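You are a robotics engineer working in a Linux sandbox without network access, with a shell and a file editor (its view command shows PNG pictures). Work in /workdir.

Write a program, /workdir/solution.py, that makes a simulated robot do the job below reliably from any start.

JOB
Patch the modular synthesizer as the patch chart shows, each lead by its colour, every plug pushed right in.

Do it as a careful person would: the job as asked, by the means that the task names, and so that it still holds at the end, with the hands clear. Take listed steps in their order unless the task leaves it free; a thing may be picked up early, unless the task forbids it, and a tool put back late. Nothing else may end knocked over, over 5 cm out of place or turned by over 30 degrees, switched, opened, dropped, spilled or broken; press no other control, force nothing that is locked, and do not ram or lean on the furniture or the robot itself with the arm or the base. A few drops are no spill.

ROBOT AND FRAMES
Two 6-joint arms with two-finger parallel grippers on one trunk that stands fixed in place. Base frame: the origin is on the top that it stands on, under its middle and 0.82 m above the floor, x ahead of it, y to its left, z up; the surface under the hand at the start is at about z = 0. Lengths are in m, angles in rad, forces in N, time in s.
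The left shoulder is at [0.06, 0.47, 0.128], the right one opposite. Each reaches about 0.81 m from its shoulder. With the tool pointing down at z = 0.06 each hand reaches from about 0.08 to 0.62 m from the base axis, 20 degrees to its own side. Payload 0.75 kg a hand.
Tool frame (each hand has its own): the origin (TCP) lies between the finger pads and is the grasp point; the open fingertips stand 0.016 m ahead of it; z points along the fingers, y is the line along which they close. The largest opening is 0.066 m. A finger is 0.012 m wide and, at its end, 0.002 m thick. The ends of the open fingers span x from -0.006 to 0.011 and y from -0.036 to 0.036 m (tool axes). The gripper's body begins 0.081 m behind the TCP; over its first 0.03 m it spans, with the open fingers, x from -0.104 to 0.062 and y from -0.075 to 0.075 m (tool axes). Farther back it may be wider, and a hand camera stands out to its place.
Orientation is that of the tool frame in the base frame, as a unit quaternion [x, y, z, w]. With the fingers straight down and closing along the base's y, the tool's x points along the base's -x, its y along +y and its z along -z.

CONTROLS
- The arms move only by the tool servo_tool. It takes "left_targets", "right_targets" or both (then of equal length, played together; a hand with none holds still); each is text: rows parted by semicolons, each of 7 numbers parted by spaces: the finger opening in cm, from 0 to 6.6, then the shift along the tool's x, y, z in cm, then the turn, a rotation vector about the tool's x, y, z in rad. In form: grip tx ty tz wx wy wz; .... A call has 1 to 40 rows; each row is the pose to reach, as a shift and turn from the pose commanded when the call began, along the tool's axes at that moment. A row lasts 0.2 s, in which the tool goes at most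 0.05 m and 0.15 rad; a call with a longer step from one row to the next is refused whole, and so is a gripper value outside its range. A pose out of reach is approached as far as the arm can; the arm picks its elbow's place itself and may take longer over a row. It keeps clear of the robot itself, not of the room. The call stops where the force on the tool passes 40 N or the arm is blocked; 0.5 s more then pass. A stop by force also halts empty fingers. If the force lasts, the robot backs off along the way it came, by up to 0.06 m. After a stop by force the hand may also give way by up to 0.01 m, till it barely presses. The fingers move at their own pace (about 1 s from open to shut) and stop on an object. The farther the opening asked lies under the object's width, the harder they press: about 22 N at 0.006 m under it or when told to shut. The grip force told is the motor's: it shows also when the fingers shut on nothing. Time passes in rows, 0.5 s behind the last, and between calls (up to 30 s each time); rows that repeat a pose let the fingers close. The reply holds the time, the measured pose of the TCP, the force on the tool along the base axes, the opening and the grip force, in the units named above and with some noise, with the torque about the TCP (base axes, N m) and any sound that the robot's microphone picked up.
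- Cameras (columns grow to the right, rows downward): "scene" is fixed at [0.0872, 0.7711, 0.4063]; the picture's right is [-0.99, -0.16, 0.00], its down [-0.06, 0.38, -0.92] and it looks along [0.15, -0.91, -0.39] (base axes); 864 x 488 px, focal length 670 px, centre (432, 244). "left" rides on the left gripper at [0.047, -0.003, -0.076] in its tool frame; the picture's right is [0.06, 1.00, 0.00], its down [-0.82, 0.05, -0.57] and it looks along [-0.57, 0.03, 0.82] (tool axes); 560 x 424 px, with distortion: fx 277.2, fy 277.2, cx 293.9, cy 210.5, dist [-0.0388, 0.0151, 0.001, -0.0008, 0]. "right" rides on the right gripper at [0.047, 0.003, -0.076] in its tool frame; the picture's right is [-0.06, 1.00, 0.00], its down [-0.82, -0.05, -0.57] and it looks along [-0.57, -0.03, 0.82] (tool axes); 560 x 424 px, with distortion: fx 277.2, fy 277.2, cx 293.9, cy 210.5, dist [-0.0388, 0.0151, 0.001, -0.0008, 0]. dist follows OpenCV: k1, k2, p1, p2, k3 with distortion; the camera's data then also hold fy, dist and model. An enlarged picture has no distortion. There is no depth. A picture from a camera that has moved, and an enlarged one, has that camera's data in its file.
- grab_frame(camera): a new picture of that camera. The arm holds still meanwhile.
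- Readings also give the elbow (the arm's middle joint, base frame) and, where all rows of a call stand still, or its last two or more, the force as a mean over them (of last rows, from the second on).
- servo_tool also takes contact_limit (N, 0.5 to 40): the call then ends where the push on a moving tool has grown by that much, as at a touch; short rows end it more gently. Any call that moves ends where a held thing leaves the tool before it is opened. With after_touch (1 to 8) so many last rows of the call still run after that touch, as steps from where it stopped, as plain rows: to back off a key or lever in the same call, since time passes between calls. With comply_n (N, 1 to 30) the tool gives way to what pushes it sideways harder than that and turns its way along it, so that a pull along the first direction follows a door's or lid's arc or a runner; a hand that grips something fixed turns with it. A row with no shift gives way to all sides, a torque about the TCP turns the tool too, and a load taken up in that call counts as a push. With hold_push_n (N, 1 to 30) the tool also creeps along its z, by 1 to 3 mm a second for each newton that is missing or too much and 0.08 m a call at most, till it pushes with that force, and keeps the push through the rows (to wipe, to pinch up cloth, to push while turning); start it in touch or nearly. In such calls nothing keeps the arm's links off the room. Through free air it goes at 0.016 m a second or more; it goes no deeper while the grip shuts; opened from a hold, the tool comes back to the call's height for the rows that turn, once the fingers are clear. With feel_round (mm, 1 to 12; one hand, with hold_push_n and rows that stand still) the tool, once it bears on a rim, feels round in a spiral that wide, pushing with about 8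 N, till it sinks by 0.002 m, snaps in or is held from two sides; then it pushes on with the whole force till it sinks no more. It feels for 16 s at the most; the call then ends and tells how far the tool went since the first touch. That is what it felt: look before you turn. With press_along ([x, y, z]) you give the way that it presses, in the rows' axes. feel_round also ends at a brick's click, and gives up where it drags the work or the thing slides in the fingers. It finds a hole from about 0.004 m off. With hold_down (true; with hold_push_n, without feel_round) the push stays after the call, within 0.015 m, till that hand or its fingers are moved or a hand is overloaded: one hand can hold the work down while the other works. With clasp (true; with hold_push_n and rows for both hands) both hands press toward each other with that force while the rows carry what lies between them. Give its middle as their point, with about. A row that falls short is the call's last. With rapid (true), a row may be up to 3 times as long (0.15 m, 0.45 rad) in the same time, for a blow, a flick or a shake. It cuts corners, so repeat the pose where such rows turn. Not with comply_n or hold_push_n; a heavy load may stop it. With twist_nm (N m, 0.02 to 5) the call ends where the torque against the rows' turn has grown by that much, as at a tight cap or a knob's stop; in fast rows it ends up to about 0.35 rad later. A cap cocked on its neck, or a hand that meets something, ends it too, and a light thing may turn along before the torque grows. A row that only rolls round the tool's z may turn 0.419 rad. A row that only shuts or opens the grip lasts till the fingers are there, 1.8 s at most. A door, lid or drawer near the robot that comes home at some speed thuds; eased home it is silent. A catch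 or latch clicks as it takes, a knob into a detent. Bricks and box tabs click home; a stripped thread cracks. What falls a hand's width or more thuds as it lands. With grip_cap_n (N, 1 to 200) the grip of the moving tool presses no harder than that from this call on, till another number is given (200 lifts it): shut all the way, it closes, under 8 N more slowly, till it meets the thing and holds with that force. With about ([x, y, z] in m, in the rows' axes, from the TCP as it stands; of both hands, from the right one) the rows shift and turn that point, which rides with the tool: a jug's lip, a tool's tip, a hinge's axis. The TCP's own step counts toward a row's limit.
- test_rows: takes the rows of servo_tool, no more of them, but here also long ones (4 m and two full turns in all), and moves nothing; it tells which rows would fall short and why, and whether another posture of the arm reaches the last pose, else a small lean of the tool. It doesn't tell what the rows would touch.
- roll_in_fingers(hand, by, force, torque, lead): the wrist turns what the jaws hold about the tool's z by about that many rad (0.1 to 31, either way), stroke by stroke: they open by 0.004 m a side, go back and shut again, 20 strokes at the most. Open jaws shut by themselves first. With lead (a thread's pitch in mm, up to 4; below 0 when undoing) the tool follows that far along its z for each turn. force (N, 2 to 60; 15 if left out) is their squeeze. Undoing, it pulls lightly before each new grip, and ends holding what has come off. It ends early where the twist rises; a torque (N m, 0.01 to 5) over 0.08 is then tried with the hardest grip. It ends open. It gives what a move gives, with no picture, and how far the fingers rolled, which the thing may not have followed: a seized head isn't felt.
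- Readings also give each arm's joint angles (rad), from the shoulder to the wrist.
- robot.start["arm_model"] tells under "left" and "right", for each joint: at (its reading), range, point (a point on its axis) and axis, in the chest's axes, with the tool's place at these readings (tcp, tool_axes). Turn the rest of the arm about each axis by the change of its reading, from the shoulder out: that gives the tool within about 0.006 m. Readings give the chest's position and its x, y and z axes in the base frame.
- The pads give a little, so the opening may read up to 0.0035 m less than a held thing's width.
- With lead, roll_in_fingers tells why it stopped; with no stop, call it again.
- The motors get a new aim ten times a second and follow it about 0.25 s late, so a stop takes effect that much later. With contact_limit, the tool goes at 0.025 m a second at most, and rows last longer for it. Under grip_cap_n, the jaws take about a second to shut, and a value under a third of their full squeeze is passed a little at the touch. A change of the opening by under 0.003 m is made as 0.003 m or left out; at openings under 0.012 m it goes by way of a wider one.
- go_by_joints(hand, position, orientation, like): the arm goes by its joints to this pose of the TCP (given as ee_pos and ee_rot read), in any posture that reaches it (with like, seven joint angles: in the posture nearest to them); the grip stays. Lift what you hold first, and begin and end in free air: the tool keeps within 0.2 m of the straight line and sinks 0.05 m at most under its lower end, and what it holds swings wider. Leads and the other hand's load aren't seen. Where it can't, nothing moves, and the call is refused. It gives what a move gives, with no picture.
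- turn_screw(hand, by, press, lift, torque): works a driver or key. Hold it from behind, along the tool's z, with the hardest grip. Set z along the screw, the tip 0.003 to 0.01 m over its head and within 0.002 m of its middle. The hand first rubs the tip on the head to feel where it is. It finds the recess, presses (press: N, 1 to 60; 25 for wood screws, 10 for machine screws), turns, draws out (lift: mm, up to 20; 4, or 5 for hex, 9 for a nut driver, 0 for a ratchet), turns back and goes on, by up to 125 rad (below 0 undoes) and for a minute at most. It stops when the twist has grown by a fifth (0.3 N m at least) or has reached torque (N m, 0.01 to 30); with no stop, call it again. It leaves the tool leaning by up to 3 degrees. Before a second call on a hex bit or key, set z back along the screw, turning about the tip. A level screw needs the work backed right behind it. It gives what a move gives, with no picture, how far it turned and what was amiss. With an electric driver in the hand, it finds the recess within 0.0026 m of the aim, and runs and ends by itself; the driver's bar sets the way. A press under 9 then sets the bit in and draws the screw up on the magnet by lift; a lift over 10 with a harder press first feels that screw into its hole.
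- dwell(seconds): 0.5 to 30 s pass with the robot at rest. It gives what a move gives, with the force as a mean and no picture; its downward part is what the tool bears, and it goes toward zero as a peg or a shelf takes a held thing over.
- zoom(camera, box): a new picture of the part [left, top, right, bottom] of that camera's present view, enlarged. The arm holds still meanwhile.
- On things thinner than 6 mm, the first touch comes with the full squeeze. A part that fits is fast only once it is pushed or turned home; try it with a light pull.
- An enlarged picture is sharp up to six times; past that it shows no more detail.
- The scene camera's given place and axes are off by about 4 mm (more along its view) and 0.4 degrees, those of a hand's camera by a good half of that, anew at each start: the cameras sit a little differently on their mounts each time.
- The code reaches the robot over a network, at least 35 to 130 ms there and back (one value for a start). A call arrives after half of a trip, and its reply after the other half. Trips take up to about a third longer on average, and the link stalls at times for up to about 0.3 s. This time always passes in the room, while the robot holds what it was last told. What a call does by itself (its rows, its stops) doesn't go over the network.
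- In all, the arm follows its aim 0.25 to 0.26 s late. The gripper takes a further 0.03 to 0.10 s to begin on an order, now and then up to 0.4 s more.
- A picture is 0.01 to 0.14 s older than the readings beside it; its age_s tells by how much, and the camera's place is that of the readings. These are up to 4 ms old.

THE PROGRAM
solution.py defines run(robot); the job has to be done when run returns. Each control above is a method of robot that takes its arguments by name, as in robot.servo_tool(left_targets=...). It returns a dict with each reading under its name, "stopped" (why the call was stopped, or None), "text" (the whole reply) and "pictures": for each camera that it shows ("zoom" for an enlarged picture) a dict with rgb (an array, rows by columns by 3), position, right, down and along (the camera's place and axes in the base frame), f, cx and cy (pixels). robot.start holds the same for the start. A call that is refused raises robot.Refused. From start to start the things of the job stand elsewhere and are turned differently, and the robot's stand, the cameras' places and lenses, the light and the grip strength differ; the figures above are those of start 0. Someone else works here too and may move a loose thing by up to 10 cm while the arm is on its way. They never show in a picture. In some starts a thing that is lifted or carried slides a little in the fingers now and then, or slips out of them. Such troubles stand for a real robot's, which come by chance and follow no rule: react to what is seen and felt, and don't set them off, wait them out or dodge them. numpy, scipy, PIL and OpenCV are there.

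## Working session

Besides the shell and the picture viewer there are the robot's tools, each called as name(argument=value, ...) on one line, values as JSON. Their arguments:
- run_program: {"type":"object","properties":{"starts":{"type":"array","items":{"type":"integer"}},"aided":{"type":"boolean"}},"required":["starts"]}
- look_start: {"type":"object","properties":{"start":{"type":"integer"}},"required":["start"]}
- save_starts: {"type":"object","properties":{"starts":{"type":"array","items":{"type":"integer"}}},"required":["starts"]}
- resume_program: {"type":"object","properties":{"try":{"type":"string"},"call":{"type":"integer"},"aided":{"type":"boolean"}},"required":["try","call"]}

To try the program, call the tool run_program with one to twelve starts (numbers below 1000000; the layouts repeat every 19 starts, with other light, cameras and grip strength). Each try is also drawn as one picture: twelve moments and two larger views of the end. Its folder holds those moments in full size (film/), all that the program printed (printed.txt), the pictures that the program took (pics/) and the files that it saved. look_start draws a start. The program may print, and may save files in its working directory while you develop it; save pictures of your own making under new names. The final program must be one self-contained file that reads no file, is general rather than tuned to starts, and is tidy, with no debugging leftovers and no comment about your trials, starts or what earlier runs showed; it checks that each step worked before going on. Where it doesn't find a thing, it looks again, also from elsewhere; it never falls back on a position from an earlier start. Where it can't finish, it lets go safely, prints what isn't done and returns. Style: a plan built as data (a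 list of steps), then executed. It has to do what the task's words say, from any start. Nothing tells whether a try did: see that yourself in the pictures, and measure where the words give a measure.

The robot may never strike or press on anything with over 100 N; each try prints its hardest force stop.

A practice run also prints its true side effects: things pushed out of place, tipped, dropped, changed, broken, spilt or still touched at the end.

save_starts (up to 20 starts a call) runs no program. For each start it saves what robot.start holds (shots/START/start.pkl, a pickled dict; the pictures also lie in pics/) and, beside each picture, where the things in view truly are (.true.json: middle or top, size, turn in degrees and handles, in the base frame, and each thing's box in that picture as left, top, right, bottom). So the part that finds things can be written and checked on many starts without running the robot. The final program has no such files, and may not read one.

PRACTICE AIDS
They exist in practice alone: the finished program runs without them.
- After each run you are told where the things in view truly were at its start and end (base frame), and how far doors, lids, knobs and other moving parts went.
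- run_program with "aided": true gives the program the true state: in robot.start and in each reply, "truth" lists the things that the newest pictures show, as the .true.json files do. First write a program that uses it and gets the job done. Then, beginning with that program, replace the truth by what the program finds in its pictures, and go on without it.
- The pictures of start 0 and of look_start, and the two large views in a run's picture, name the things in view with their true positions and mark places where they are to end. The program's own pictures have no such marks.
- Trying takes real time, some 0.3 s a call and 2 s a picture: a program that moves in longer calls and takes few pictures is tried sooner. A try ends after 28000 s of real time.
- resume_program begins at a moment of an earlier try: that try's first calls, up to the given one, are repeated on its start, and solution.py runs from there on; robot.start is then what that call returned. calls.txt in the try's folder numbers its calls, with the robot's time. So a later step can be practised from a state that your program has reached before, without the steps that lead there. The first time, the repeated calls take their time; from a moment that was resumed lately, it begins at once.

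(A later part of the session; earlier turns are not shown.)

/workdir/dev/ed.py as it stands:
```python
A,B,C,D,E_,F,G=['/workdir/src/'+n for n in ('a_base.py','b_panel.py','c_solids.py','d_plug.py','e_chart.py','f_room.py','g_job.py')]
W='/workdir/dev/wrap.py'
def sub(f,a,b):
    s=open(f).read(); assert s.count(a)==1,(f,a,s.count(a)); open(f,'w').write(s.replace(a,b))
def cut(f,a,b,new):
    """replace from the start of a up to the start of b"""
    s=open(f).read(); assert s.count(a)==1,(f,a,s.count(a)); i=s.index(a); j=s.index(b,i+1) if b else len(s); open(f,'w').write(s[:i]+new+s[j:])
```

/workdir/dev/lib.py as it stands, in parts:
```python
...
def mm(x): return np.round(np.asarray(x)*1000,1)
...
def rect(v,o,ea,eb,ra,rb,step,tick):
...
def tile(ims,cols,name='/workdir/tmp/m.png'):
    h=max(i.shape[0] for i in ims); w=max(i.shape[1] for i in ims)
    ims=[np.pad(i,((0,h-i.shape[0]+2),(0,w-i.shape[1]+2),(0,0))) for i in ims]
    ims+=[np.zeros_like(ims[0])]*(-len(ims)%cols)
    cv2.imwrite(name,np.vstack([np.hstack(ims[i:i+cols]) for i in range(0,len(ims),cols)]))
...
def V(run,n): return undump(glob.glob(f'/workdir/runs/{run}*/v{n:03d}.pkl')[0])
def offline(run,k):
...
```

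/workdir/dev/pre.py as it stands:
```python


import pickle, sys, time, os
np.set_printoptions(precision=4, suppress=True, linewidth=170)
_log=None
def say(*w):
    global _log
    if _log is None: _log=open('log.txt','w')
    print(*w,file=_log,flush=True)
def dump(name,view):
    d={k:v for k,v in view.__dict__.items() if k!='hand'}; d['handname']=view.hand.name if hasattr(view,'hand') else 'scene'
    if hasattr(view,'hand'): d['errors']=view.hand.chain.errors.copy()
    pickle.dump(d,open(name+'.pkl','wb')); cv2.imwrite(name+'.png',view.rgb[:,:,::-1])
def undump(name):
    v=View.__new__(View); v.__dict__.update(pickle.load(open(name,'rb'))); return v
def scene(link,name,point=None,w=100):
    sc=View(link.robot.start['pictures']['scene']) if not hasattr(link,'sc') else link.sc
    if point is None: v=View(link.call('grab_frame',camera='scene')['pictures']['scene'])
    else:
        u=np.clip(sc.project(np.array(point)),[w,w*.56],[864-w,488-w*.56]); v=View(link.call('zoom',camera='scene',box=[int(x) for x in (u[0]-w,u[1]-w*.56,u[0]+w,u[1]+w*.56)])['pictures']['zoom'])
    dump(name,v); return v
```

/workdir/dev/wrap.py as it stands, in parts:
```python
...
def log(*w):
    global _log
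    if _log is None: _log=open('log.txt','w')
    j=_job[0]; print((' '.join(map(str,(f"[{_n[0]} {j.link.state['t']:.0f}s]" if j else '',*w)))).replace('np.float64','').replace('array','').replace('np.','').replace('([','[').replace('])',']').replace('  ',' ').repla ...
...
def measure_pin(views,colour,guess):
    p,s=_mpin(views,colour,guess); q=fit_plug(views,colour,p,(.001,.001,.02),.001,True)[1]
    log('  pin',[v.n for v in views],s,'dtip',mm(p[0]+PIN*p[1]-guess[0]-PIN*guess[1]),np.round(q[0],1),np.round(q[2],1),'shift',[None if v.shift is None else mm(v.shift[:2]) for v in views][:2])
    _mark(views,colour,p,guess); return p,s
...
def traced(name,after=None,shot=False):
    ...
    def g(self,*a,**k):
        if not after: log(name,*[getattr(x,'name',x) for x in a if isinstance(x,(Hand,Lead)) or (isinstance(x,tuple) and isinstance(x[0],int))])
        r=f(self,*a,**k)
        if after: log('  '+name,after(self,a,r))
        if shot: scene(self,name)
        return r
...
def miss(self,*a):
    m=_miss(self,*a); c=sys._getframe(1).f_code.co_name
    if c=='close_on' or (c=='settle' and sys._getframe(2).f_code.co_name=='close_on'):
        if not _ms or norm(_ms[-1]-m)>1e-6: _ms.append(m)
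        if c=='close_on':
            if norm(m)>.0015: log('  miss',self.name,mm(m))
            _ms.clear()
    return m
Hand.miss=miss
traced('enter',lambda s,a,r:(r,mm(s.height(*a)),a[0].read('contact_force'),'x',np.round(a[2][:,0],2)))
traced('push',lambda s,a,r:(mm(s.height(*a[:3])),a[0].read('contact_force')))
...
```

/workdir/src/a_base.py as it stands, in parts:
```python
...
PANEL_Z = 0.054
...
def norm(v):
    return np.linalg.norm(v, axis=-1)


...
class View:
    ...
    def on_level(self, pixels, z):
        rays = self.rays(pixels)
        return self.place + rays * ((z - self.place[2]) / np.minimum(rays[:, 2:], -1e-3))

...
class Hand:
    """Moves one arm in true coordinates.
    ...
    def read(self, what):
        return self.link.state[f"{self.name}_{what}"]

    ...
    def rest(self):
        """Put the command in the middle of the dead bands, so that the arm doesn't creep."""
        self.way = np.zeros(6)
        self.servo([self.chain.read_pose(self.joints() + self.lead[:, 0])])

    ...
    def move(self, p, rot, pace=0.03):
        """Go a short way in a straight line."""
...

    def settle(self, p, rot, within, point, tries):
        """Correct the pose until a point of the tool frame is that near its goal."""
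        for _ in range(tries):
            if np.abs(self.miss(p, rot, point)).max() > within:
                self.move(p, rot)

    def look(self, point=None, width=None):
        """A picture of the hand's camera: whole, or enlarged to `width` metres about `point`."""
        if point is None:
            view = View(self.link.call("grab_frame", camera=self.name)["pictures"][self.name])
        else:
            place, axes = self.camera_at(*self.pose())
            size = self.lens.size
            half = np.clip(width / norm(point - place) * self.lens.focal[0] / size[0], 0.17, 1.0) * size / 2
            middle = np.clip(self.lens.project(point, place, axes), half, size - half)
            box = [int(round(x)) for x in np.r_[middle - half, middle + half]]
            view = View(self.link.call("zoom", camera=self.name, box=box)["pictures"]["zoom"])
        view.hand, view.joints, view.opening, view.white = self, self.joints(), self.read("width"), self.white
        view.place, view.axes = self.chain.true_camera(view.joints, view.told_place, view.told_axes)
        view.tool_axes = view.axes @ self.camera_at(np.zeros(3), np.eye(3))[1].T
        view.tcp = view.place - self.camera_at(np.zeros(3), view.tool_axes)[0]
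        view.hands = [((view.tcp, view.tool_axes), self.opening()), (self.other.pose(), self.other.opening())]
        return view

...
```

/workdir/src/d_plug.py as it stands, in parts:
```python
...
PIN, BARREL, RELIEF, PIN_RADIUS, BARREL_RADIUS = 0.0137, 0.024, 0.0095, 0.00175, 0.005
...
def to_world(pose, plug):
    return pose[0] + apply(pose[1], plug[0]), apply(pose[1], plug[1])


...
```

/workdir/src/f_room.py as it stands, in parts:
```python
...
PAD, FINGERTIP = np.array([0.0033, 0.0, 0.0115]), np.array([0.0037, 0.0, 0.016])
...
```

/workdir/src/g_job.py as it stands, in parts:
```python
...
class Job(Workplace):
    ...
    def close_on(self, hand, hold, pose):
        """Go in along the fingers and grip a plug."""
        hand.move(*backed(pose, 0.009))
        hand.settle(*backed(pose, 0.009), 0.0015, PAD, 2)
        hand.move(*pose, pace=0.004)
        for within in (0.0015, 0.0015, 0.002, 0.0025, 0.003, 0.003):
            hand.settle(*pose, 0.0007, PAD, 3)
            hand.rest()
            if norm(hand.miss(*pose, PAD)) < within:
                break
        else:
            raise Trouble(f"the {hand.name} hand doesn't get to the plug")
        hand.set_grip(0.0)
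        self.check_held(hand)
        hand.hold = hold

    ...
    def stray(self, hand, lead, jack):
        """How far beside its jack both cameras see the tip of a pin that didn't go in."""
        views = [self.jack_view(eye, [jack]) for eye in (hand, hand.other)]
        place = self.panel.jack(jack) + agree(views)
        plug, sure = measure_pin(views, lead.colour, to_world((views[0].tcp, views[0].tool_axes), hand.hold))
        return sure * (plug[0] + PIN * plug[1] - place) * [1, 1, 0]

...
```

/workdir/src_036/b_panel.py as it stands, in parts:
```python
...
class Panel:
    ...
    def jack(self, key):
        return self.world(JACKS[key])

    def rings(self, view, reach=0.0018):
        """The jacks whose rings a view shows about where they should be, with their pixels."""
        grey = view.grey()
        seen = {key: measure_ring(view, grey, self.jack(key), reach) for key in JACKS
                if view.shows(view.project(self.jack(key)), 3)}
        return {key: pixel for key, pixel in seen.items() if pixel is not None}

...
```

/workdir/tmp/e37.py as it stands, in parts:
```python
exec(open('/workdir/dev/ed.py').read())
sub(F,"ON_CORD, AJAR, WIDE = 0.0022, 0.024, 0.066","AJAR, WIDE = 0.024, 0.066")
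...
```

View /workdir/tmp/m.png

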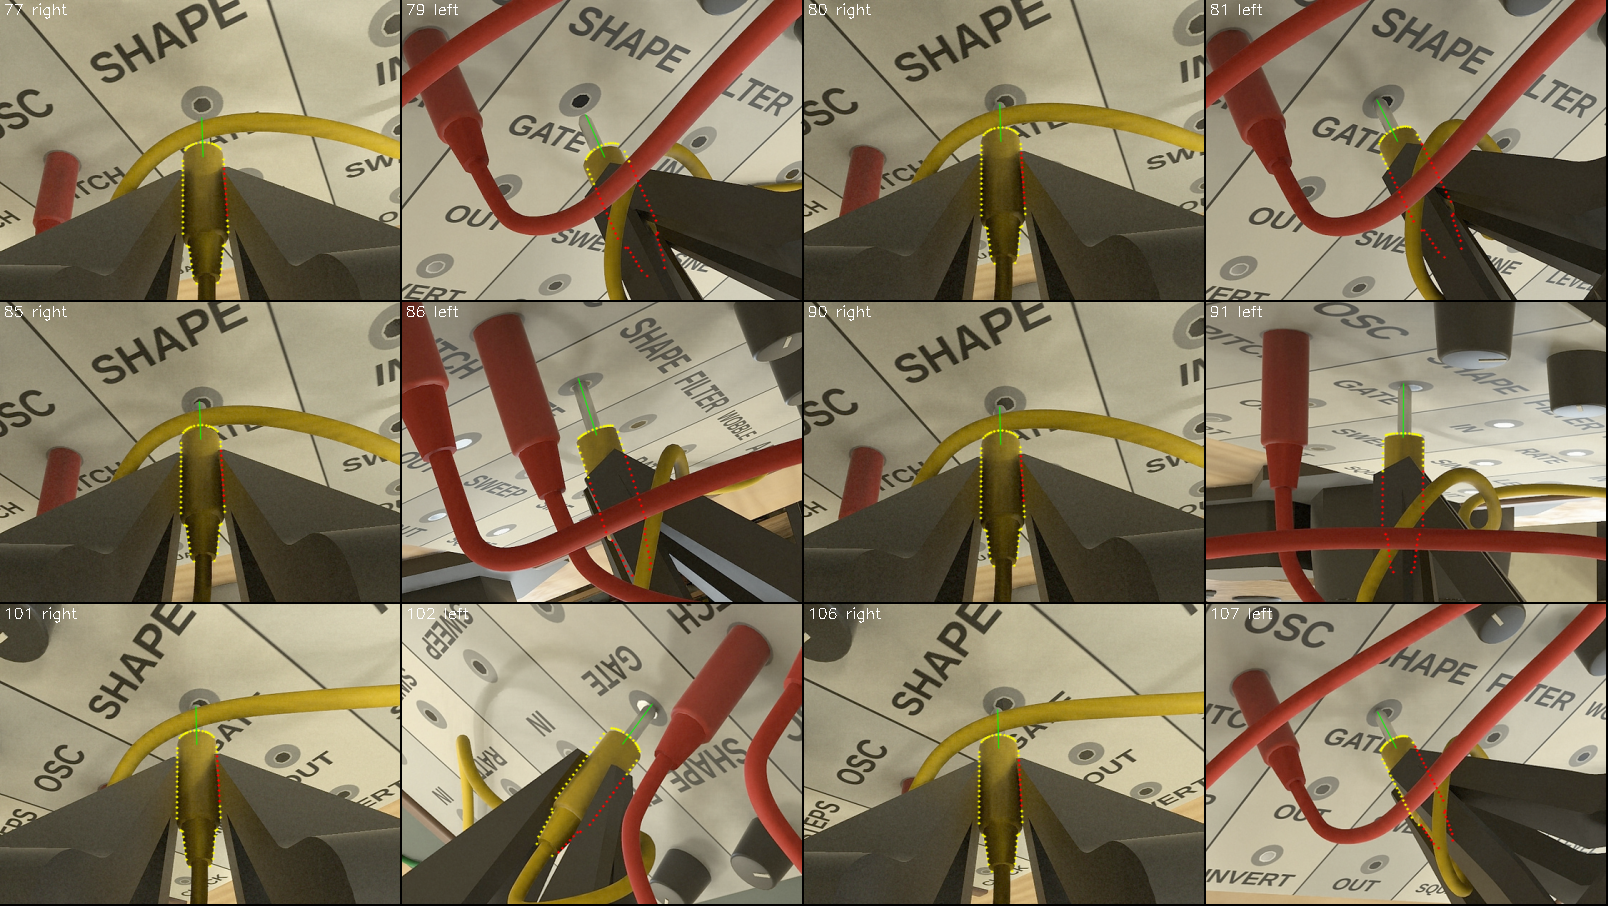

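```bash
cd /workdir; sed -n 1,140p src/b_panel.py
```

```text
# ---------------------------------------------------------------- the panel

def finger_outlines(view, tcp, axes, opening, place=None, camera_axes=None):
    """The convex outlines, in pixels, of a hand's two fingers."""
    shape = np.array([[0.008, 0, 0.017], [-0.007, 0, 0.017], [0.008, 0.003, 0.017], [0.021, 0.0, -0.05],
                      [-0.02, 0, -0.06], [0.021, 0.036, -0.036], [0.02, 0.04, -0.06], [-0.02, 0.04, -0.06]])
    return [cv2.convexHull(view.project(tcp + ((shape + [0, opening / 2, 0]) * [1, side, 1]) @ axes.T,
                                        place, camera_axes).astype(np.float32)) for side in (1, -1)]


def behind_fingers(outlines, pixels, margin=0.0):
    return np.array([any(cv2.pointPolygonTest(o, (float(u), float(v)), True) > -margin for o in outlines)
                     for u, v in pixels])


def find_grid(points, is_basis):
    """Number points that form a grid of six columns and three rows: {(column, row): index}.

    `is_basis` tells whether two steps may be those to the next column and the next row.  The
    points found must span the whole grid, so that their numbering is beyond doubt.
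    """
    best = {}
    for i, seed in enumerate(points):
        if i in best.values():
            continue
        near = np.argsort(norm(points - seed))[1:9]
        for j, k in itertools.permutations(near, 2):
            if not is_basis(points[j] - seed, points[k] - seed):
                continue
            found = grow_grid(points, {(0, 0): i, (1, 0): j, (0, 1): k})
            for c0, r0 in itertools.product(range(-5, 1), range(-2, 1)):
                window = {(c - c0, r - r0): n for (c, r), n in found.items() if (c - c0, r - r0) in JACKS}
                rows = np.bincount([r for _, r in window], minlength=3)
                if len(window) > len(best) and rows.min() >= 2 and len({c for c, _ in window}) == 6:
                    best = window
    return best


def grow_grid(points, found):
    while True:
        nodes, places = np.array(list(found), float), points[list(found.values())]
        mapping = None
        if len(found) >= 8 and np.sum(np.unique(nodes[:, 1], return_counts=True)[1] >= 3) >= 2:
            mapping = cv2.findHomography(nodes, places)[0]
        if mapping is None:
            mapping = np.vstack([np.linalg.lstsq(np.c_[nodes, np.ones(len(nodes))], places, rcond=None)[0].T, [0, 0, 1]])
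        count = len(found)
        for node in {(c + a, r + b) for c, r in found for a in (-1, 0, 1) for b in (-1, 0, 1)} - set(found):
            here, below = cv2.perspectiveTransform(np.array([[node, (node[0], node[1] + 1)]], float), mapping)[0]
            n = int(np.argmin(norm(points - here)))
            if norm(points[n] - here) < 0.14 * norm(below - here) and n not in found.values():
                found[node] = n
        if len(found) == count or len(found) > 30:
            return found


def ring_middles(view, raster, step):
    """The points of a level raster at which the picture shows a jack's grey ring."""
    grey = cv2.GaussianBlur(view.sample(view.grey(), raster), (0, 0), 0.0005 / step)

    def shifted(radius, angle):
        shift = np.c_[np.eye(2), radius / step * np.array([np.cos(angle), np.sin(angle)])]
        return cv2.warpAffine(grey, shift, grey.shape[::-1])

    contrasts = []
    for angle in np.arange(16) * np.pi / 8:
        outside = shifted(1.27 * RING_RADIUS, angle)
        contrasts.append((outside - shifted(0.73 * RING_RADIUS, angle)) / (outside + 20))
    score = np.sort(contrasts, 0)[:3].mean(0)
    return raster[(score == ndimage.maximum_filter(score, int(0.012 / step))) & (score > 0.08)]


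def measure_ring(view, grey, middle, reach=0.0018):
    """The pixel of the middle of the ring that lies near `middle`; None if no ring is seen there."""
    angles = np.arange(32) * np.pi / 16
    ways = np.c_[np.cos(angles), np.sin(angles), np.zeros(32)]
    basis = np.c_[ways[:, :2], np.ones(32)]
    for reach in (reach, 0.0016, 0.0014):
        radii = RING_RADIUS + np.linspace(-reach, reach, 37)
        profile = view.sample(grey, middle + radii[None, :, None] * ways[:, None])
        rise = np.maximum(np.gradient(ndimage.gaussian_filter1d(profile, 2, axis=1), axis=1), 0) ** 2
        edge = (rise * radii).sum(1) / (rise.sum(1) + 1e-9)
        ratio = profile[:, -5:].mean(1) / (profile[:, :5].mean(1) + 1)
        plausible = (ratio > 1.1) & (ratio < 2.6)
        if plausible.sum() < 14:
            return None
        fit, weight = np.array([0, 0, RING_RADIUS]), plausible.astype(float)
        for scale in (0.0006, 0.0003, 0.00015, 0.00015):
            fit = np.linalg.lstsq(basis * weight[:, None], edge * weight, rcond=None)[0]
            weight = plausible / (1 + ((edge - basis @ fit) / scale) ** 2)
        middle = middle + [fit[0], fit[1], 0.0]
    if (weight > 0.4).sum() < 16 or abs(fit[2] - RING_RADIUS) > 0.0005:
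        return None
    return view.project(middle)


def resect(view, points, pixels, spread):
    """Set a view's camera so that it shows `points` at `pixels`; returns the misses in pixels."""
    place, axes = view.place, view.axes
    spread, x, weight = np.repeat(spread, 3), np.zeros(6), np.ones(len(points))

    def misses(x):
        return view.project(points, place + x[:3], turn(x[3:]) @ axes) - pixels

    for scale in (3.0, 1.0, 0.4, 0.4):
        x, info = gauss_newton(lambda x: np.r_[(misses(x) * weight[:, None]).ravel() / 0.1, x / spread],
                               x, np.full(6, 1e-6), 2)
        weight = 1 / np.sqrt(1 + (norm(misses(x)) / (scale * view.focal[0] / 280)) ** 2)
    view.place, view.axes = place + x[:3], turn(x[3:]) @ axes
    view.info = info - np.diag(spread ** -2.0)
    return norm(misses(x))


class Panel:
    """Where the synthesizer stands."""

    def __init__(self, x, y, yaw):
        self.stand = np.array([x, y, yaw])
        self.centre, self.axes = np.array([x, y, PANEL_Z]), turn([0, 0, yaw])

    def world(self, local):
        return self.centre + local @ self.axes.T

    def local(self, points):
        return (points - self.centre) @ self.axes

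    def jack(self, key):
        return self.world(JACKS[key])

    def rings(self, view, reach=0.0018):
        """The jacks whose rings a view shows about where they should be, with their pixels."""
        grey = view.grey()
        seen = {key: measure_ring(view, grey, self.jack(key), reach) for key in JACKS
                if view.shows(view.project(self.jack(key)), 3)}
        return {key: pixel for key, pixel in seen.items() if pixel is not None}

    def fix_view(self, view, rings, spread):
        return resect(view, np.array([self.jack(k) for k in rings]), np.array(list(rings.values())), spread)
```

```bash
cd /workdir; grep STATE runs/036_start20/log.txt | head -4; cat > tmp/t7.py <<'EOF'
exec(open('/workdir/dev/lib.py').read())
job=offline('036_start20',2); P=job.panel; J=(2,0); ims=[]
print(mm(P.jack(J)))
for n in (77,78,79,80,81,82,83,84,85,86,90,91):
    v=V('036_start20',n); r=P.rings(v,.0025)
    sh={j:mm(v.on_level([r[j]],PANEL_Z)[0]-P.jack(j))[:2].tolist() for j in r}
    tip=v.fit[0]+PIN*v.fit[1]
    print(n,v.handname,'shift',mm(v.shift)[:2],'tip',mm(tip-P.jack(J)),sh)
    im=rect(v,P.jack(J),X,Y,(-.01,.01),(-.01,.01),.00007,.002); ims.append(im)
tile(ims,6)
EOF
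python3 tmp/t7.py
```

```text
[77 120s] STATE 0 call 77
[226 333s] STATE 1 call 226
[316 473s] STATE 2 call 316
[659 969s] STATE 3 call 659
[295.6 -78.9  54. ]
77 right shift [-0.   0.2] tip [-0.2  0.6  4.7] {(1, 0): [-0.0, 0.3], (2, 0): [-0.0, 0.2]}
78 left shift [-0.   0.2] tip [-0.2  0.6  4.7] {(1, 0): [0.0, 0.1], (2, 0): [-0.0, 0.2], (2, 1): [0.0, 0.2], (3, 0): [-0.2, 0.2], (3, 1): [-0.0, 0.2], (4, 1): [-0.0, 0.2], (5, 0): [-0.1, 0.2]}
79 left shift [-0.   0.2] tip [-0.2  0.6  4.7] {(2, 0): [-0.0, 0.2], (2, 1): [-0.2, 0.3], (2, 2): [-0.2, 0.1], (3, 0): [-0.1, 0.1], (3, 2): [-0.2, 0.0]}
80 right shift [0.1 0.2] tip [-0.3  2.  -0.4] {(2, 0): [0.1, 0.2]}
81 left shift [0.1 0.2] tip [-0.3  2.  -0.4] {(2, 0): [0.1, 0.2], (2, 1): [0.1, 0.2], (2, 2): [-0.0, 0.1], (3, 0): [0.3, 0.2], (3, 2): [-0.1, 0.1]}
82 right shift [-0.   0.3] tip [-1.   1.   5.1] {(1, 0): [-0.1, 0.3], (2, 0): [-0.0, 0.3]}
83 left shift [-0.   0.3] tip [-1.   1.   5.1] {(2, 0): [-0.0, 0.3], (2, 1): [-0.2, 0.3], (2, 2): [-0.1, 0.2], (3, 0): [0.0, 0.2], (3, 2): [-0.1, 0.2]}
84 left shift [-0.   0.3] tip [-1.   1.   5.1] {(2, 0): [-0.0, 0.3], (3, 0): [-0.1, 0.1], (4, 0): [-0.1, -0.2], (4, 1): [-0.3, -0.3], (4, 2): [-0.3, -0.4]}
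85 right shift [0.2 0.2] tip [ 0.3  0.9 -1.2] {(1, 0): [0.1, 0.2], (2, 0): [0.2, 0.2]}
86 left shift [0.2 0.2] tip [ 0.3  0.9 -1.2] {(2, 0): [0.2, 0.2], (3, 0): [0.2, 0.2], (4, 2): [-0.0, -0.1]}
90 right shift [0.3 0.5] tip [-0.6  2.5 -0.4] {(1, 0): [-0.0, 0.7], (2, 0): [0.3, 0.5]}
91 left shift [0.3 0.5] tip [-0.6  2.5 -0.4] {(2, 0): [0.3, 0.5], (2, 2): [-0.0, 0.3], (3, 0): [0.2, 0.4], (3, 2): [0.1, 0.2], (4, 0): [0.1, 0.4], (4, 1): [0.0, 0.2]}
```

View /workdir/tmp/m.png

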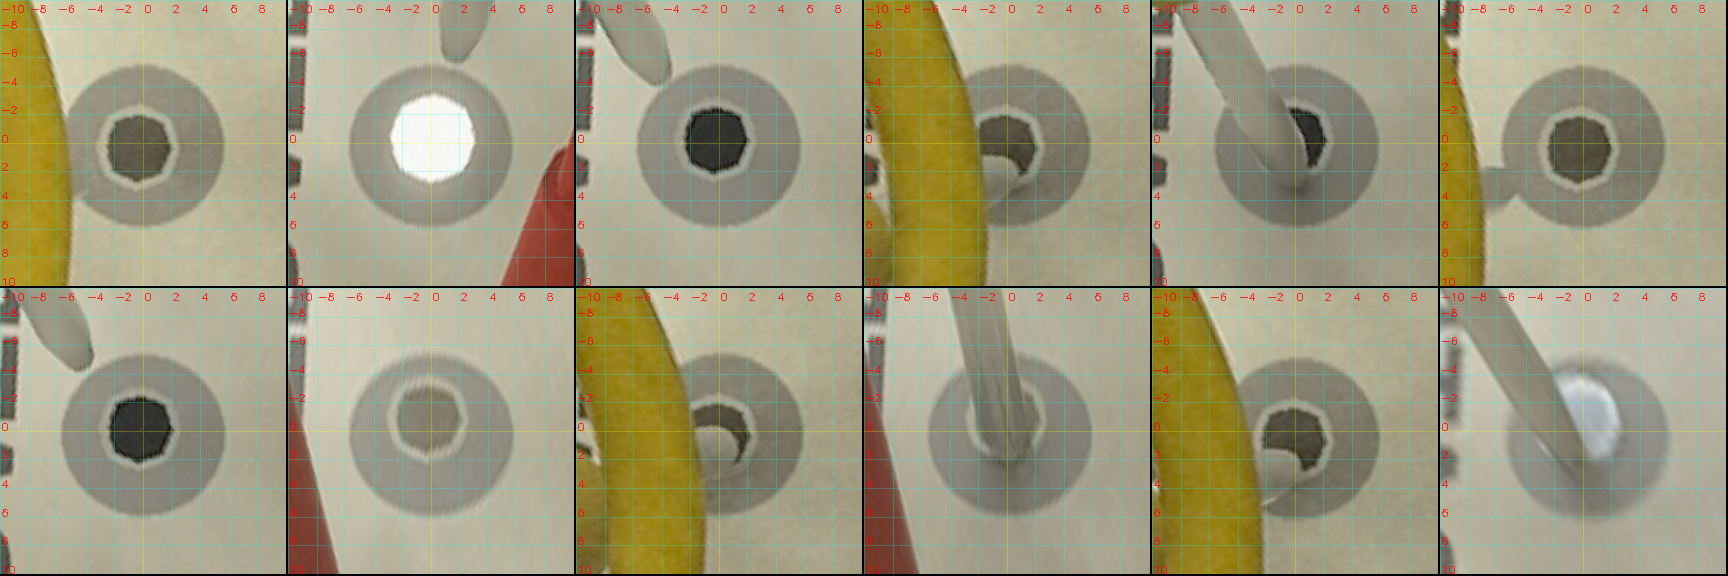

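```bash
cd /workdir; awk '/plug_in yellow \(2,0\)/{f=1} f{print} /survey/{if(f&&n++>0)exit}' runs/036_start20/log.txt | grep -E "sink|enter|sight_pin|SAY|push|seat|lay_down" | cut -c1-170 | tail -32; for r in runs/03[46]_start*/log.txt; do echo $r $(grep -c "enter (True" $r) $(grep -c "enter (False" $r); done
```

```text
[558 836s]  enter (False,(12.7),[-0.1,-3.8,13.0],'x',[ 0.29,-0.79,-0.54])
[567 844s]  sight_pin ('right','[10.8 0.8 20.3][34. 0.]')
[573 855s]  sink [296.1 -78.1 58.5] [295.8 -78.9 53. ]
[575 857s]  push ((12.1),[2.4,-1.6,14.5]
[575 857s]  enter (False,(12.1),[2.4,-1.6,14.5],'x',[ 0.29,-0.78,-0.56])
[584 866s]  sight_pin ('right','[11.3 0.8 19.9][38. 0.]')
[586 871s]  sink [296.1 -77.5 59.6] [295.6 -77.9 53.4]
[588 874s]  push ((12.5),[0.9,-2.1,15.7]
[588 874s]  enter (False,(12.5),[0.9,-2.1,15.7],'x',[ 0.27,-0.74,-0.62])
[591 876s] SAY yellow lead,jack (2,0): the pin doesn't find jack (2,0); trying again
[600 886s]  sight_pin ('right','[11.6 0.8 19.6][40. 0.]')
[602 891s]  sink [296.2 -77.8 57.9] [296. -77.8 53.4]
[604 893s]  push ((13.0),[0.9,-2.4,13.5]
[604 893s]  enter (False,(13.0),[0.9,-2.4,13.5],'x',[ 0.,-0.77,-0.64])
[614 906s]  sight_pin ('right','[11.9 0.8 19.1][41. 0.]')
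[620 917s]  sink [296.3 -77.3 58.8] [295.7 -77.9 53. ]
[622 919s]  push ((12.7),[-2.2,-7.0,12.6]
[622 919s]  enter (False,(12.7),[-2.2,-7.0,12.6],'x',[ 0.,-0.75,-0.66])
[631 929s]  sight_pin ('right','[12.2 0.8 18.7][43. 1.]')
[633 934s]  sink [296.2 -77.6 56.8] [295.3 -78.9 51.4]
[635 937s]  push ((9.1),[-1.2,-6.0,10.6]
[635 937s]  enter (True,(9.1),[-1.2,-6.0,10.6],'x',[ 0.01,-0.73,-0.68])
[639 941s]  push ((-0.2),[1.3,3.0,11.9]
[642 942s]  seat yellow [151,152] -0.7
[647 946s]  seat yellow [153,154] -0.5
[711 1046s]  sight_pin ('left','[ 8.5 0.6 21.6][25. -0.]')
[716 1056s]  sink [257.6 16.6 57.8] [258.  17.2 51.7]
[718 1058s]  push ((5.7),[1.2,-1.8,5.4]
[718 1058s]  enter (True,(5.7),[1.2,-1.8,5.4],'x',[-0.58,0.69,-0.42])
[722 1063s]  push ((-0.7),[0.1,-4.1,15.8]
[725 1064s]  seat yellow [165,166] -0.4
[730 1068s]  seat yellow [167,168] -0.2
runs/034_start15/log.txt 12 4
runs/034_start16/log.txt 15 5
runs/034_start17/log.txt 12 4
runs/034_start18/log.txt 12 5
runs/036_start19/log.txt 12 1
runs/036_start20/log.txt 12 20
runs/036_start23/log.txt 13 0
runs/036_start29/log.txt 12 3
```

```bash
cd /workdir; cat > tmp/e38.py <<'EOF'
exec(open('/workdir/dev/ed.py').read())
cut(A,"    def settle(self, p, rot, within, point, tries):","    def look(self",'''    def settle(self, p, rot, within, point, tries):
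        """Correct the pose until a point of the tool frame is that near its goal; tells whether it landed on something."""
        for _ in range(tries):
            miss = self.miss(p, rot, point)
            if miss[2] > 0.001 and self.read("contact_force")[2] > 22:
                return True
            if np.abs(miss).max() > within:
                self.move(p, rot)
        return False

''')
sub(G,'''            hand.settle(*pose, 0.0007, PAD, 3)
            hand.rest()
            if norm(hand.miss(*pose, PAD)) < within:''','''            landed = hand.settle(*pose, 0.0007, PAD, 3)
            hand.rest()
            if norm(hand.miss(*pose, PAD)) < (0.004 if landed else within):''')
sub(G,'''        plug, sure = measure_pin(views, lead.colour, to_world((views[0].tcp, views[0].tool_axes), hand.hold))
        return sure * (plug[0] + PIN * plug[1] - place) * [1, 1, 0]''','''        plug, _ = measure_pin(views, lead.colour, to_world((views[0].tcp, views[0].tool_axes), hand.hold))
        return (plug[0] + PIN * plug[1] - place) * [1, 1, 0]''')
sub(W,"log('  miss',self.name,mm(m))","log('  miss',self.name,mm(m),self.read('contact_force'))")
sub(W,"traced('enter',","""_settle=Hand.settle
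def settle(self,*a):
    r=_settle(self,*a); f=self.read('contact_force')
    if r or f[2]>17: log('  settle',self.name,r,f,mm(self.miss(a[0],a[1],a[3])))
    return r
Hand.settle=settle
traced('enter',""")
EOF
python3 tmp/e38.py; awk '/plug_in blue \(3,0\)/{f=1} f{print} /set_plug/{if(f&&n++>1)exit}' runs/036_start29/log.txt | grep -vE "trace (red|yel)|grasp (left|right) None" | cut -c1-190 | head -90
```

```text
[635 1049s] plug_in blue (3,0)
[635 1049s] pick_up blue (3,0)
[635 1049s]  grasp left ((2.4),'[-5.2 0. 11.5][90. 0.]',(0.024)) {'left': (2.6),'right': (0.3)}
[635 1049s]  grasp right ((97.0),'[-5.9 0. 20.7][-45.  0.]',(0.015)) {'left': (2.6),'right': (0.3)}
[644 1076s]  measure [122,121] ([260.7,125.5,20. ],[-0.46,0.53,-0.71],'d',[-2.,-3.1,-1.8],[0.85,0.73])
[644 1076s]  grasp left ((3.7),'[10.8 0. 10.4][-75.  0.]',(0.009)) {'left': (2.6),'right': (0.3)}
[654 1096s]  miss left [ 1.1 -1.3 1. ]
[659 1100s]  close_on ('left','[10.8 0. 10.4][-75.  0.]','w',0.0019,'at',[256.3,139.9,23.4],'z',[-0.09,-0.63,-0.77],'err',[-0.1,0.2,1. ])
[661 1102s] hand_over left blue (3,0)
[662 1106s] REPLY stopped in row 6 (left hand): the held thing left the tool; the commanded pose is now the measured one ['stopped in row 6 (left hand): the held thing left the tool; the com
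[663 1106s] SAY blue lead,jack (3,0): the left hand was stopped: stopped in row 6 (left hand): the held thing left the tool; the commanded pose is now the measured one; trying again
[663 1106s] recover blue (3,0)
[666 1110s] survey
[679 1139s]  place_panel (True,[293.1,-59.8,47.5])
[679 1139s]  search blue [123,124,125] [[260.0,112.0,17.0],[-0.5,0.4,-0.8],0.75)]
[679 1139s]  trace blue [123,124,125] 2 0.44 zmax 159.5 mid [344. 36. 150.]
[679 1139s] pick_up blue (3,0)
[679 1139s]  grasp left ((5.7),'[-3.1 0. 14.9][90. 0.]',(0.009)) {'left': (2.6),'right': (0.4)}
[687 1163s]  measure [127,126] ([263.2,109.,19.5],[-0.43,0.39,-0.81],'d',[ 3.4,-2.6,2.5],[0.88,0.9 ])
[687 1163s]  grasp left ((5.7),'[-3.5 0. 14.6][90. 0.]',(0.009)) {'left': (2.6),'right': (0.4)}
[696 1173s] SAY blue lead,jack (3,0): the left hand has no plug in its fingers; trying again
[696 1173s] recover blue (3,0)
[699 1177s] survey
[710 1199s]  place_panel (True,[293.1,-59.8,47.5])
[710 1199s]  search blue [128,129,130] []
[710 1199s]  trace blue [128,129,130] 1 0.51 zmax 157.6 mid [348. 38. 151.]
[714 1210s]  search blue [128,129,130,131] []
[714 1210s]  trace blue [128,129,130,131] 1 0.35 zmax 156.9 mid [346. 36. 147.]
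[717 1217s]  search blue [128,129,130,131,132] [[264.0,110.0,25.0],[-0.5,0.5,-0.7],0.71),[508.0,155.0,27.0],[0.2,-0.4,-0.9],0.71)]
[717 1217s]  trace blue [128,129,130,131,132] 2 0.26 zmax 157.3 mid [346. 38. 148.]
[717 1217s] pick_up blue (3,0)
[717 1217s]  grasp left ((4.0),'[-5.2 0. 11.5][90. 0.]',(0.009)) {'left': (2.6),'right': (0.3)}
[725 1238s]  measure [134,133] ([263.1,106.3,20.3],[-0.52,0.29,-0.81],'d',[-0.8,-4.2,-4.6],[0.88,0.95])
[725 1238s]  grasp left ((6.2),'[-4.1 0. 14.2][90. 0.]',(0.009)) {'left': (2.6),'right': (0.3)}
[737 1258s] SAY blue lead,jack (3,0): the left hand has no plug in its fingers; trying again
[737 1258s] recover blue (3,0)
[740 1261s] survey
[753 1294s]  place_panel (True,[293.1,-59.8,47.5])
[753 1294s]  search blue [135,136,137] []
[753 1294s]  trace blue [135,136,137] 1 0.34 zmax 160.6 mid [345. 36. 153.]
[756 1300s]  search blue [135,136,137,138] []
[756 1300s]  trace blue [135,136,137,138] 1 0.4 zmax 159.8 mid [344. 34. 152.]
[759 1307s]  search blue [135,136,137,138,139] []
[759 1307s]  trace blue [135,136,137,138,139] 1 0.45 zmax 160.3 mid [344. 35. 151.]
[759 1307s] pick_up blue (3,0)
[759 1307s] locate blue
[766 1326s]  search blue [140,141] [[262.0,102.0,15.0],[-0.5,0.1,-0.9],0.72)]
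[766 1326s]  grasp left ((7.9),'[15.9 0. 16.9][75. 0.]',(0.024)) {'left': (2.5),'right': (0.3)}
[770 1336s]  no route left
[770 1336s] SAY blue lead,jack (3,0): the left hand finds no clear way; trying again
[770 1336s] recover blue (3,0)
[773 1340s] survey
[782 1355s]  place_panel (True,[293.1,-59.8,47.5])
[782 1355s]  search blue [143,144,145] []
[782 1355s]  trace blue [143,144,145] 1 0.42 zmax 159.9 mid [345. 36. 154.]
[786 1365s]  search blue [143,144,145,146] [[263.0,106.0,21.0],[-0.4,0.3,-0.8],0.77)]
[786 1365s]  trace blue [143,144,145,146] 2 0.37 zmax 158.5 mid [345. 35. 151.]
[786 1365s] pick_up blue (3,0)
[786 1365s]  grasp left ((8.0),'[-4.4 0. 13.9][90. 0.]',(0.009)) {'left': (2.8),'right': (0.3)}
[795 1394s]  measure [148,147] ([264.3,102.4,22.1],[-0.44,0.17,-0.88],'d',[ 1.2,-3.6,1.1],[0.85,0.83])
[795 1394s]  grasp left ((9.2),'[15.9 0. 16.9][75. 0.]',(0.024)) {'left': (2.8),'right': (0.3)}
[803 1412s]  close_on ('left','[15.9 0. 16.9][75. 0.]','w',0.0087,'at',[274.8,110.7,41.3],'z',[-0.25,-0.91,-0.34],'err',[ 0.2,-0.2,0.4])
[805 1413s] hand_over left blue (3,0)
[805 1413s]  route left hand_over 38 brush [(0,(1.2))] stretch 0.133
[814 1430s]  measure [149,150] ([351.6, 4.5,190.8],[ 0.86,-0.47,0.22],'d',[ 1.8,-0.8,0.9],[0.89,0.8 ])
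[819 1436s]  close_on ('right','[10.6 0. 15.8][-120.  0.]','w',0.0019,'at',[363.1,-6.8,201.4],'z',[-0.09,0.57,-0.81],'err',[ 0.1,-0.,0.1])
[823 1440s] hand_over right blue (3,0)
[831 1452s]  measure [151,152] ([342.8, 7.3,246.6],[ 0.21,-0.98,-0.01],'d',[-0.3,1.,1.6],[0.95,0.82])
[838 1459s]  close_on ('left','[ 8.8 0. 23.3][25. 0.]','w',0.0087,'at',[338.2,31.8,248.3],'z',[ 0.16,-0.9,-0.41],'err',[ 0.5,0.2,-0.2])
[842 1463s] set_plug left blue (3,0)
[854 1486s]  measure [154,155] ([311.6,-84.4,75.3],[-0.01,0.01,-1. ],'d',[ 1.8,-0.8,-0.9],[0.87,0.97])
[854 1486s]  pin [154,155] True dtip [ 0.2 -0.1 -0.1] [0.9 1. ] [1. 1.] shift [[ 0.2,-0.4],[ 0.2,-0.4]]
[854 1486s]  sight_pin ('left','[ 7.4 0.2 25.1][27. 0.]')
[862 1500s]  sink [309.5 -83.7 56.9] [309.6 -83.8 52.6]
[864 1502s]  push ((9.7),[2.2,-4.0,7.3]
[864 1502s]  enter (True,(9.7),[2.2,-4.0,7.3],'x',[-0.78,0.45,-0.45])
[868 1507s]  push ((-0.7),[-0.4,-1.1,14.1]
[871 1508s]  seat blue [156,157] -0.3
[876 1512s]  seat blue [158,159] -0.3
[877 1512s] survey
[877 1512s]  route left survey 33 brush [(0,(6.1)),(1,(4.2)),(2,(1.9)),(3,(1.7)),(4,(1.4)),(5,(1.2)),(6,(1.0))] stretch 0
[889 1541s]  place_panel (True,[293.1,-59.8,47.5])
[889 1541s]  trace blue [160,161,162] 2 0.46 zmax 121.2 mid [312. -65. 112.]
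[889 1541s] tidy
[889 1541s] STATE 6 call 889
[889 1541s] plug_in purple (3,1)
[889 1541s] pick_up purple (3,1)
[889 1541s]  grasp left ((1.3),'[-5.2 0. 11.5][90. 0.]',(0.024)) {'left': (1.5),'right': (0.2)}
[889 1541s]  grasp left ((1.1),'[-5.2 0. 11.5][90. 0.]',(0.024)) {'left': (1.5),'right': (0.2)}
[897 1561s]  measure [164,163] ([413.1,141.1,12.9],[ 0.05,-1.,0.02],'d',[-0.4,-1.4,-0.8],[0.93,0.97])
```

```bash
cd /workdir; cat > tmp/st.py <<'EOF'
import re,glob,numpy as np,sys
rows=[]
for f in sorted(glob.glob('runs/02[5-9]*/log.txt')+glob.glob('runs/03[46]*/log.txt')+glob.glob('runs/04[1-9]*/log.txt')):
    L=open(f).read().split('\n'); g={}; st=None; ax=None
    for i,l in enumerate(L):
        if re.search(r's\] pick_up',l): st='pick'; g={}; ax=None
        m=re.search(r'measure \[\d+,\d+\] \(\[[^\]]*\],\[([^\]]*)\]',l)
        if m and st=='pick': ax=[float(x) for x in m.group(1).split(',')]; g={}
        m=re.search(r"grasp (\w+) \(\(([\d.]+)\),'\[([^\]]*)\]\[([^\]]*)\]',\(([\d.]+)\)",l)
        if m and st=='pick' and ax: g[m.group(1)]=(float(m.group(2)),[float(x) for x in m.group(3).split()],float(m.group(4).split()[0]),float(m.group(5)))
        if st=='pick' and g and ('close_on' in l or 'SAY' in l):
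            c,p,sl,op=min(g.values()); a=np.radians(sl); behind=(p[0]-3.3)*np.sin(a)+(p[2]-11.5)*np.cos(a)
            depth=p[2]-(-8.5 if behind<0 else 13 if behind<16.5 else 18)*np.cos(a)
            res='ok'
            if 'SAY' in l: res=l.split(': ',1)[1][:45]
            else:
                for k in L[i+1:i+8]:
                    if 'SAY' in k: res='later '+k.split(': ',1)[1][:70]; break
                    if 'measure' in k: break
            rows.append((f[5:16],'pin' if behind<0 else 'bar',round(depth,1),op,ax[2],c,res)); st=None
print(len(rows))
for t in('pin','bar'):
    for lo,hi in((0,12.2),(12.2,13.2),(13.2,20)):
        r=[x for x in rows if x[1]==t and lo<=x[2]<hi]; print(t,lo,hi,len(r),'fail',sum(x[6]!='ok' for x in r))
for x in rows:
    if x[6]!='ok' or x[2]>13.2: print(*x)
EOF
python3 tmp/st.py
```

```text
254
pin 0 12.2 73 fail 1
pin 12.2 13.2 14 fail 1
pin 13.2 20 47 fail 18
bar 0 12.2 104 fail 3
bar 12.2 13.2 2 fail 0
bar 13.2 20 14 fail 2
025_start24 pin 13.5 0.024 -0.63 3.4 later the right hand finds no clear way; trying again
025_start24 pin 13.5 0.009 0.0 4.1 ok
025_start24 pin 13.5 0.024 -0.31 3.8 ok
025_start26 pin 13.5 0.009 -0.26 3.7 ok
025_start26 pin 11.5 0.024 -0.1 2.4 the left hand has no plug in its fingers; try
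025_start26 pin 13.5 0.024 -0.01 2.5 ok
025_start26 bar 11.5 0.015 -0.02 62.1 the right hand was stopped: stopped in row 2 
025_start26 bar 13.5 0.024 -0.01 13.1 ok
026_start26 pin 13.5 0.009 -0.27 3.5 ok
027_start22 pin 13.5 0.024 -0.82 3.7 the right hand was stopped: out of reach; try
027_start30 bar 11.5 0.024 -0.59 2.2 the right hand was stopped: out of reach; try
027_start30 pin 13.5 0.024 -0.59 2.5 the right hand was stopped: out of reach; try
027_start30 pin 13.5 0.024 -0.59 2.3 the right hand was stopped: out of reach; try
027_start30 pin 13.5 0.024 -0.6 2.3 the right hand was stopped: out of reach; try
027_start30 pin 13.5 0.024 -0.63 2.5 the right hand was stopped: out of reach; try
027_start30 bar 11.5 0.024 -0.59 2.2 the right hand was stopped: out of reach; try
027_start30 pin 13.5 0.024 -0.59 2.3 the right hand was stopped: out of reach; try
027_start30 pin 13.5 0.024 -0.59 2.3 the right hand was stopped: out of reach; try
027_start30 pin 13.5 0.024 -0.59 2.2 the right hand was stopped: out of reach; try
027_start30 pin 13.5 0.024 -0.78 2.5 ok
027_start31 pin 13.5 0.024 -0.3 2.2 ok
027_start31 pin 13.5 0.024 -0.85 3.7 the left hand doesn't get to the plug; trying
027_start31 pin 13.5 0.024 -0.84 3.2 the left hand doesn't get to the plug; trying
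027_start31 pin 13.5 0.024 -0.85 3.6 the left hand doesn't get to the plug; trying
027_start31 pin 13.5 0.024 -0.85 3.6 the left hand doesn't get to the plug; trying
027_start31 pin 13.5 0.024 -0.84 3.3 the left hand doesn't get to the plug; trying
027_start31 pin 13.5 0.024 -0.84 3.2 the left hand doesn't get to the plug; trying
029_start13 pin 13.6 0.009 -0.0 89.5 ok
029_start14 bar 13.7 0.015 -0.18 8.4 ok
029_start14 bar 13.5 0.015 -0.78 7.4 ok
029_start14 pin 14.5 0.009 -0.78 4.0 ok
029_start9/ pin 14.0 0.024 -0.79 2.7 ok
029_start9/ bar 13.5 0.015 -0.6 6.7 the left hand finds no clear way; trying agai
029_start9/ bar 13.5 0.015 -0.62 6.3 ok
029_start9/ pin 14.5 0.009 -0.8 5.3 the left hand was stopped: stopped in row 1 (
029_start9/ bar 13.6 0.024 -0.77 5.2 ok
034_start15 pin 13.5 0.009 -0.09 2.7 ok
034_start15 pin 13.7 0.024 -0.87 5.1 ok
034_start15 bar 15.6 0.015 0.02 12.5 ok
034_start16 pin 14.6 0.024 -0.81 3.2 ok
034_start16 bar 14.7 0.015 -0.07 5.9 ok
034_start16 pin 13.6 0.024 -0.36 3.9 ok
034_start16 bar 13.5 0.015 0.0 17.7 the left hand was stopped: stopped in row 16 
034_start16 pin 13.5 0.009 0.0 13.6 ok
034_start17 bar 13.6 0.024 -0.84 3.3 ok
034_start17 pin 14.4 0.024 0.01 2.7 ok
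034_start17 pin 13.6 0.024 -0.79 2.3 ok
034_start17 pin 14.4 0.024 -0.2 1.9 ok
034_start18 pin 13.5 0.024 0.01 2.0 ok
034_start18 pin 13.8 0.024 -0.57 2.6 ok
034_start18 pin 14.3 0.009 -0.8 4.3 ok
034_start18 pin 15.0 0.024 -0.26 2.1 ok
036_start19 pin 12.7 0.024 0.0 1.7 the left hand was stopped: stopped in row 2 (
036_start19 bar 13.6 0.015 -0.73 9.5 ok
036_start19 bar 13.5 0.024 -0.92 5.9 ok
036_start20 pin 13.7 0.024 -0.26 1.9 ok
036_start20 pin 13.9 0.024 -0.61 2.1 ok
036_start20 pin 15.4 0.024 -0.26 3.0 ok
036_start23 bar 13.5 0.015 -0.25 6.6 ok
036_start23 pin 14.7 0.024 -0.87 6.5 ok
036_start23 pin 13.6 0.024 -0.05 2.5 ok
036_start29 pin 14.6 0.009 -0.81 5.7 the left hand has no plug in its fingers; try
036_start29 pin 14.2 0.009 -0.81 6.2 the left hand has no plug in its fingers; try
036_start29 bar 13.5 0.024 -0.88 9.2 ok
036_start29 pin 13.8 0.024 -0.88 4.1 ok
036_start29 pin 14.3 0.024 -0.26 2.7 ok
```

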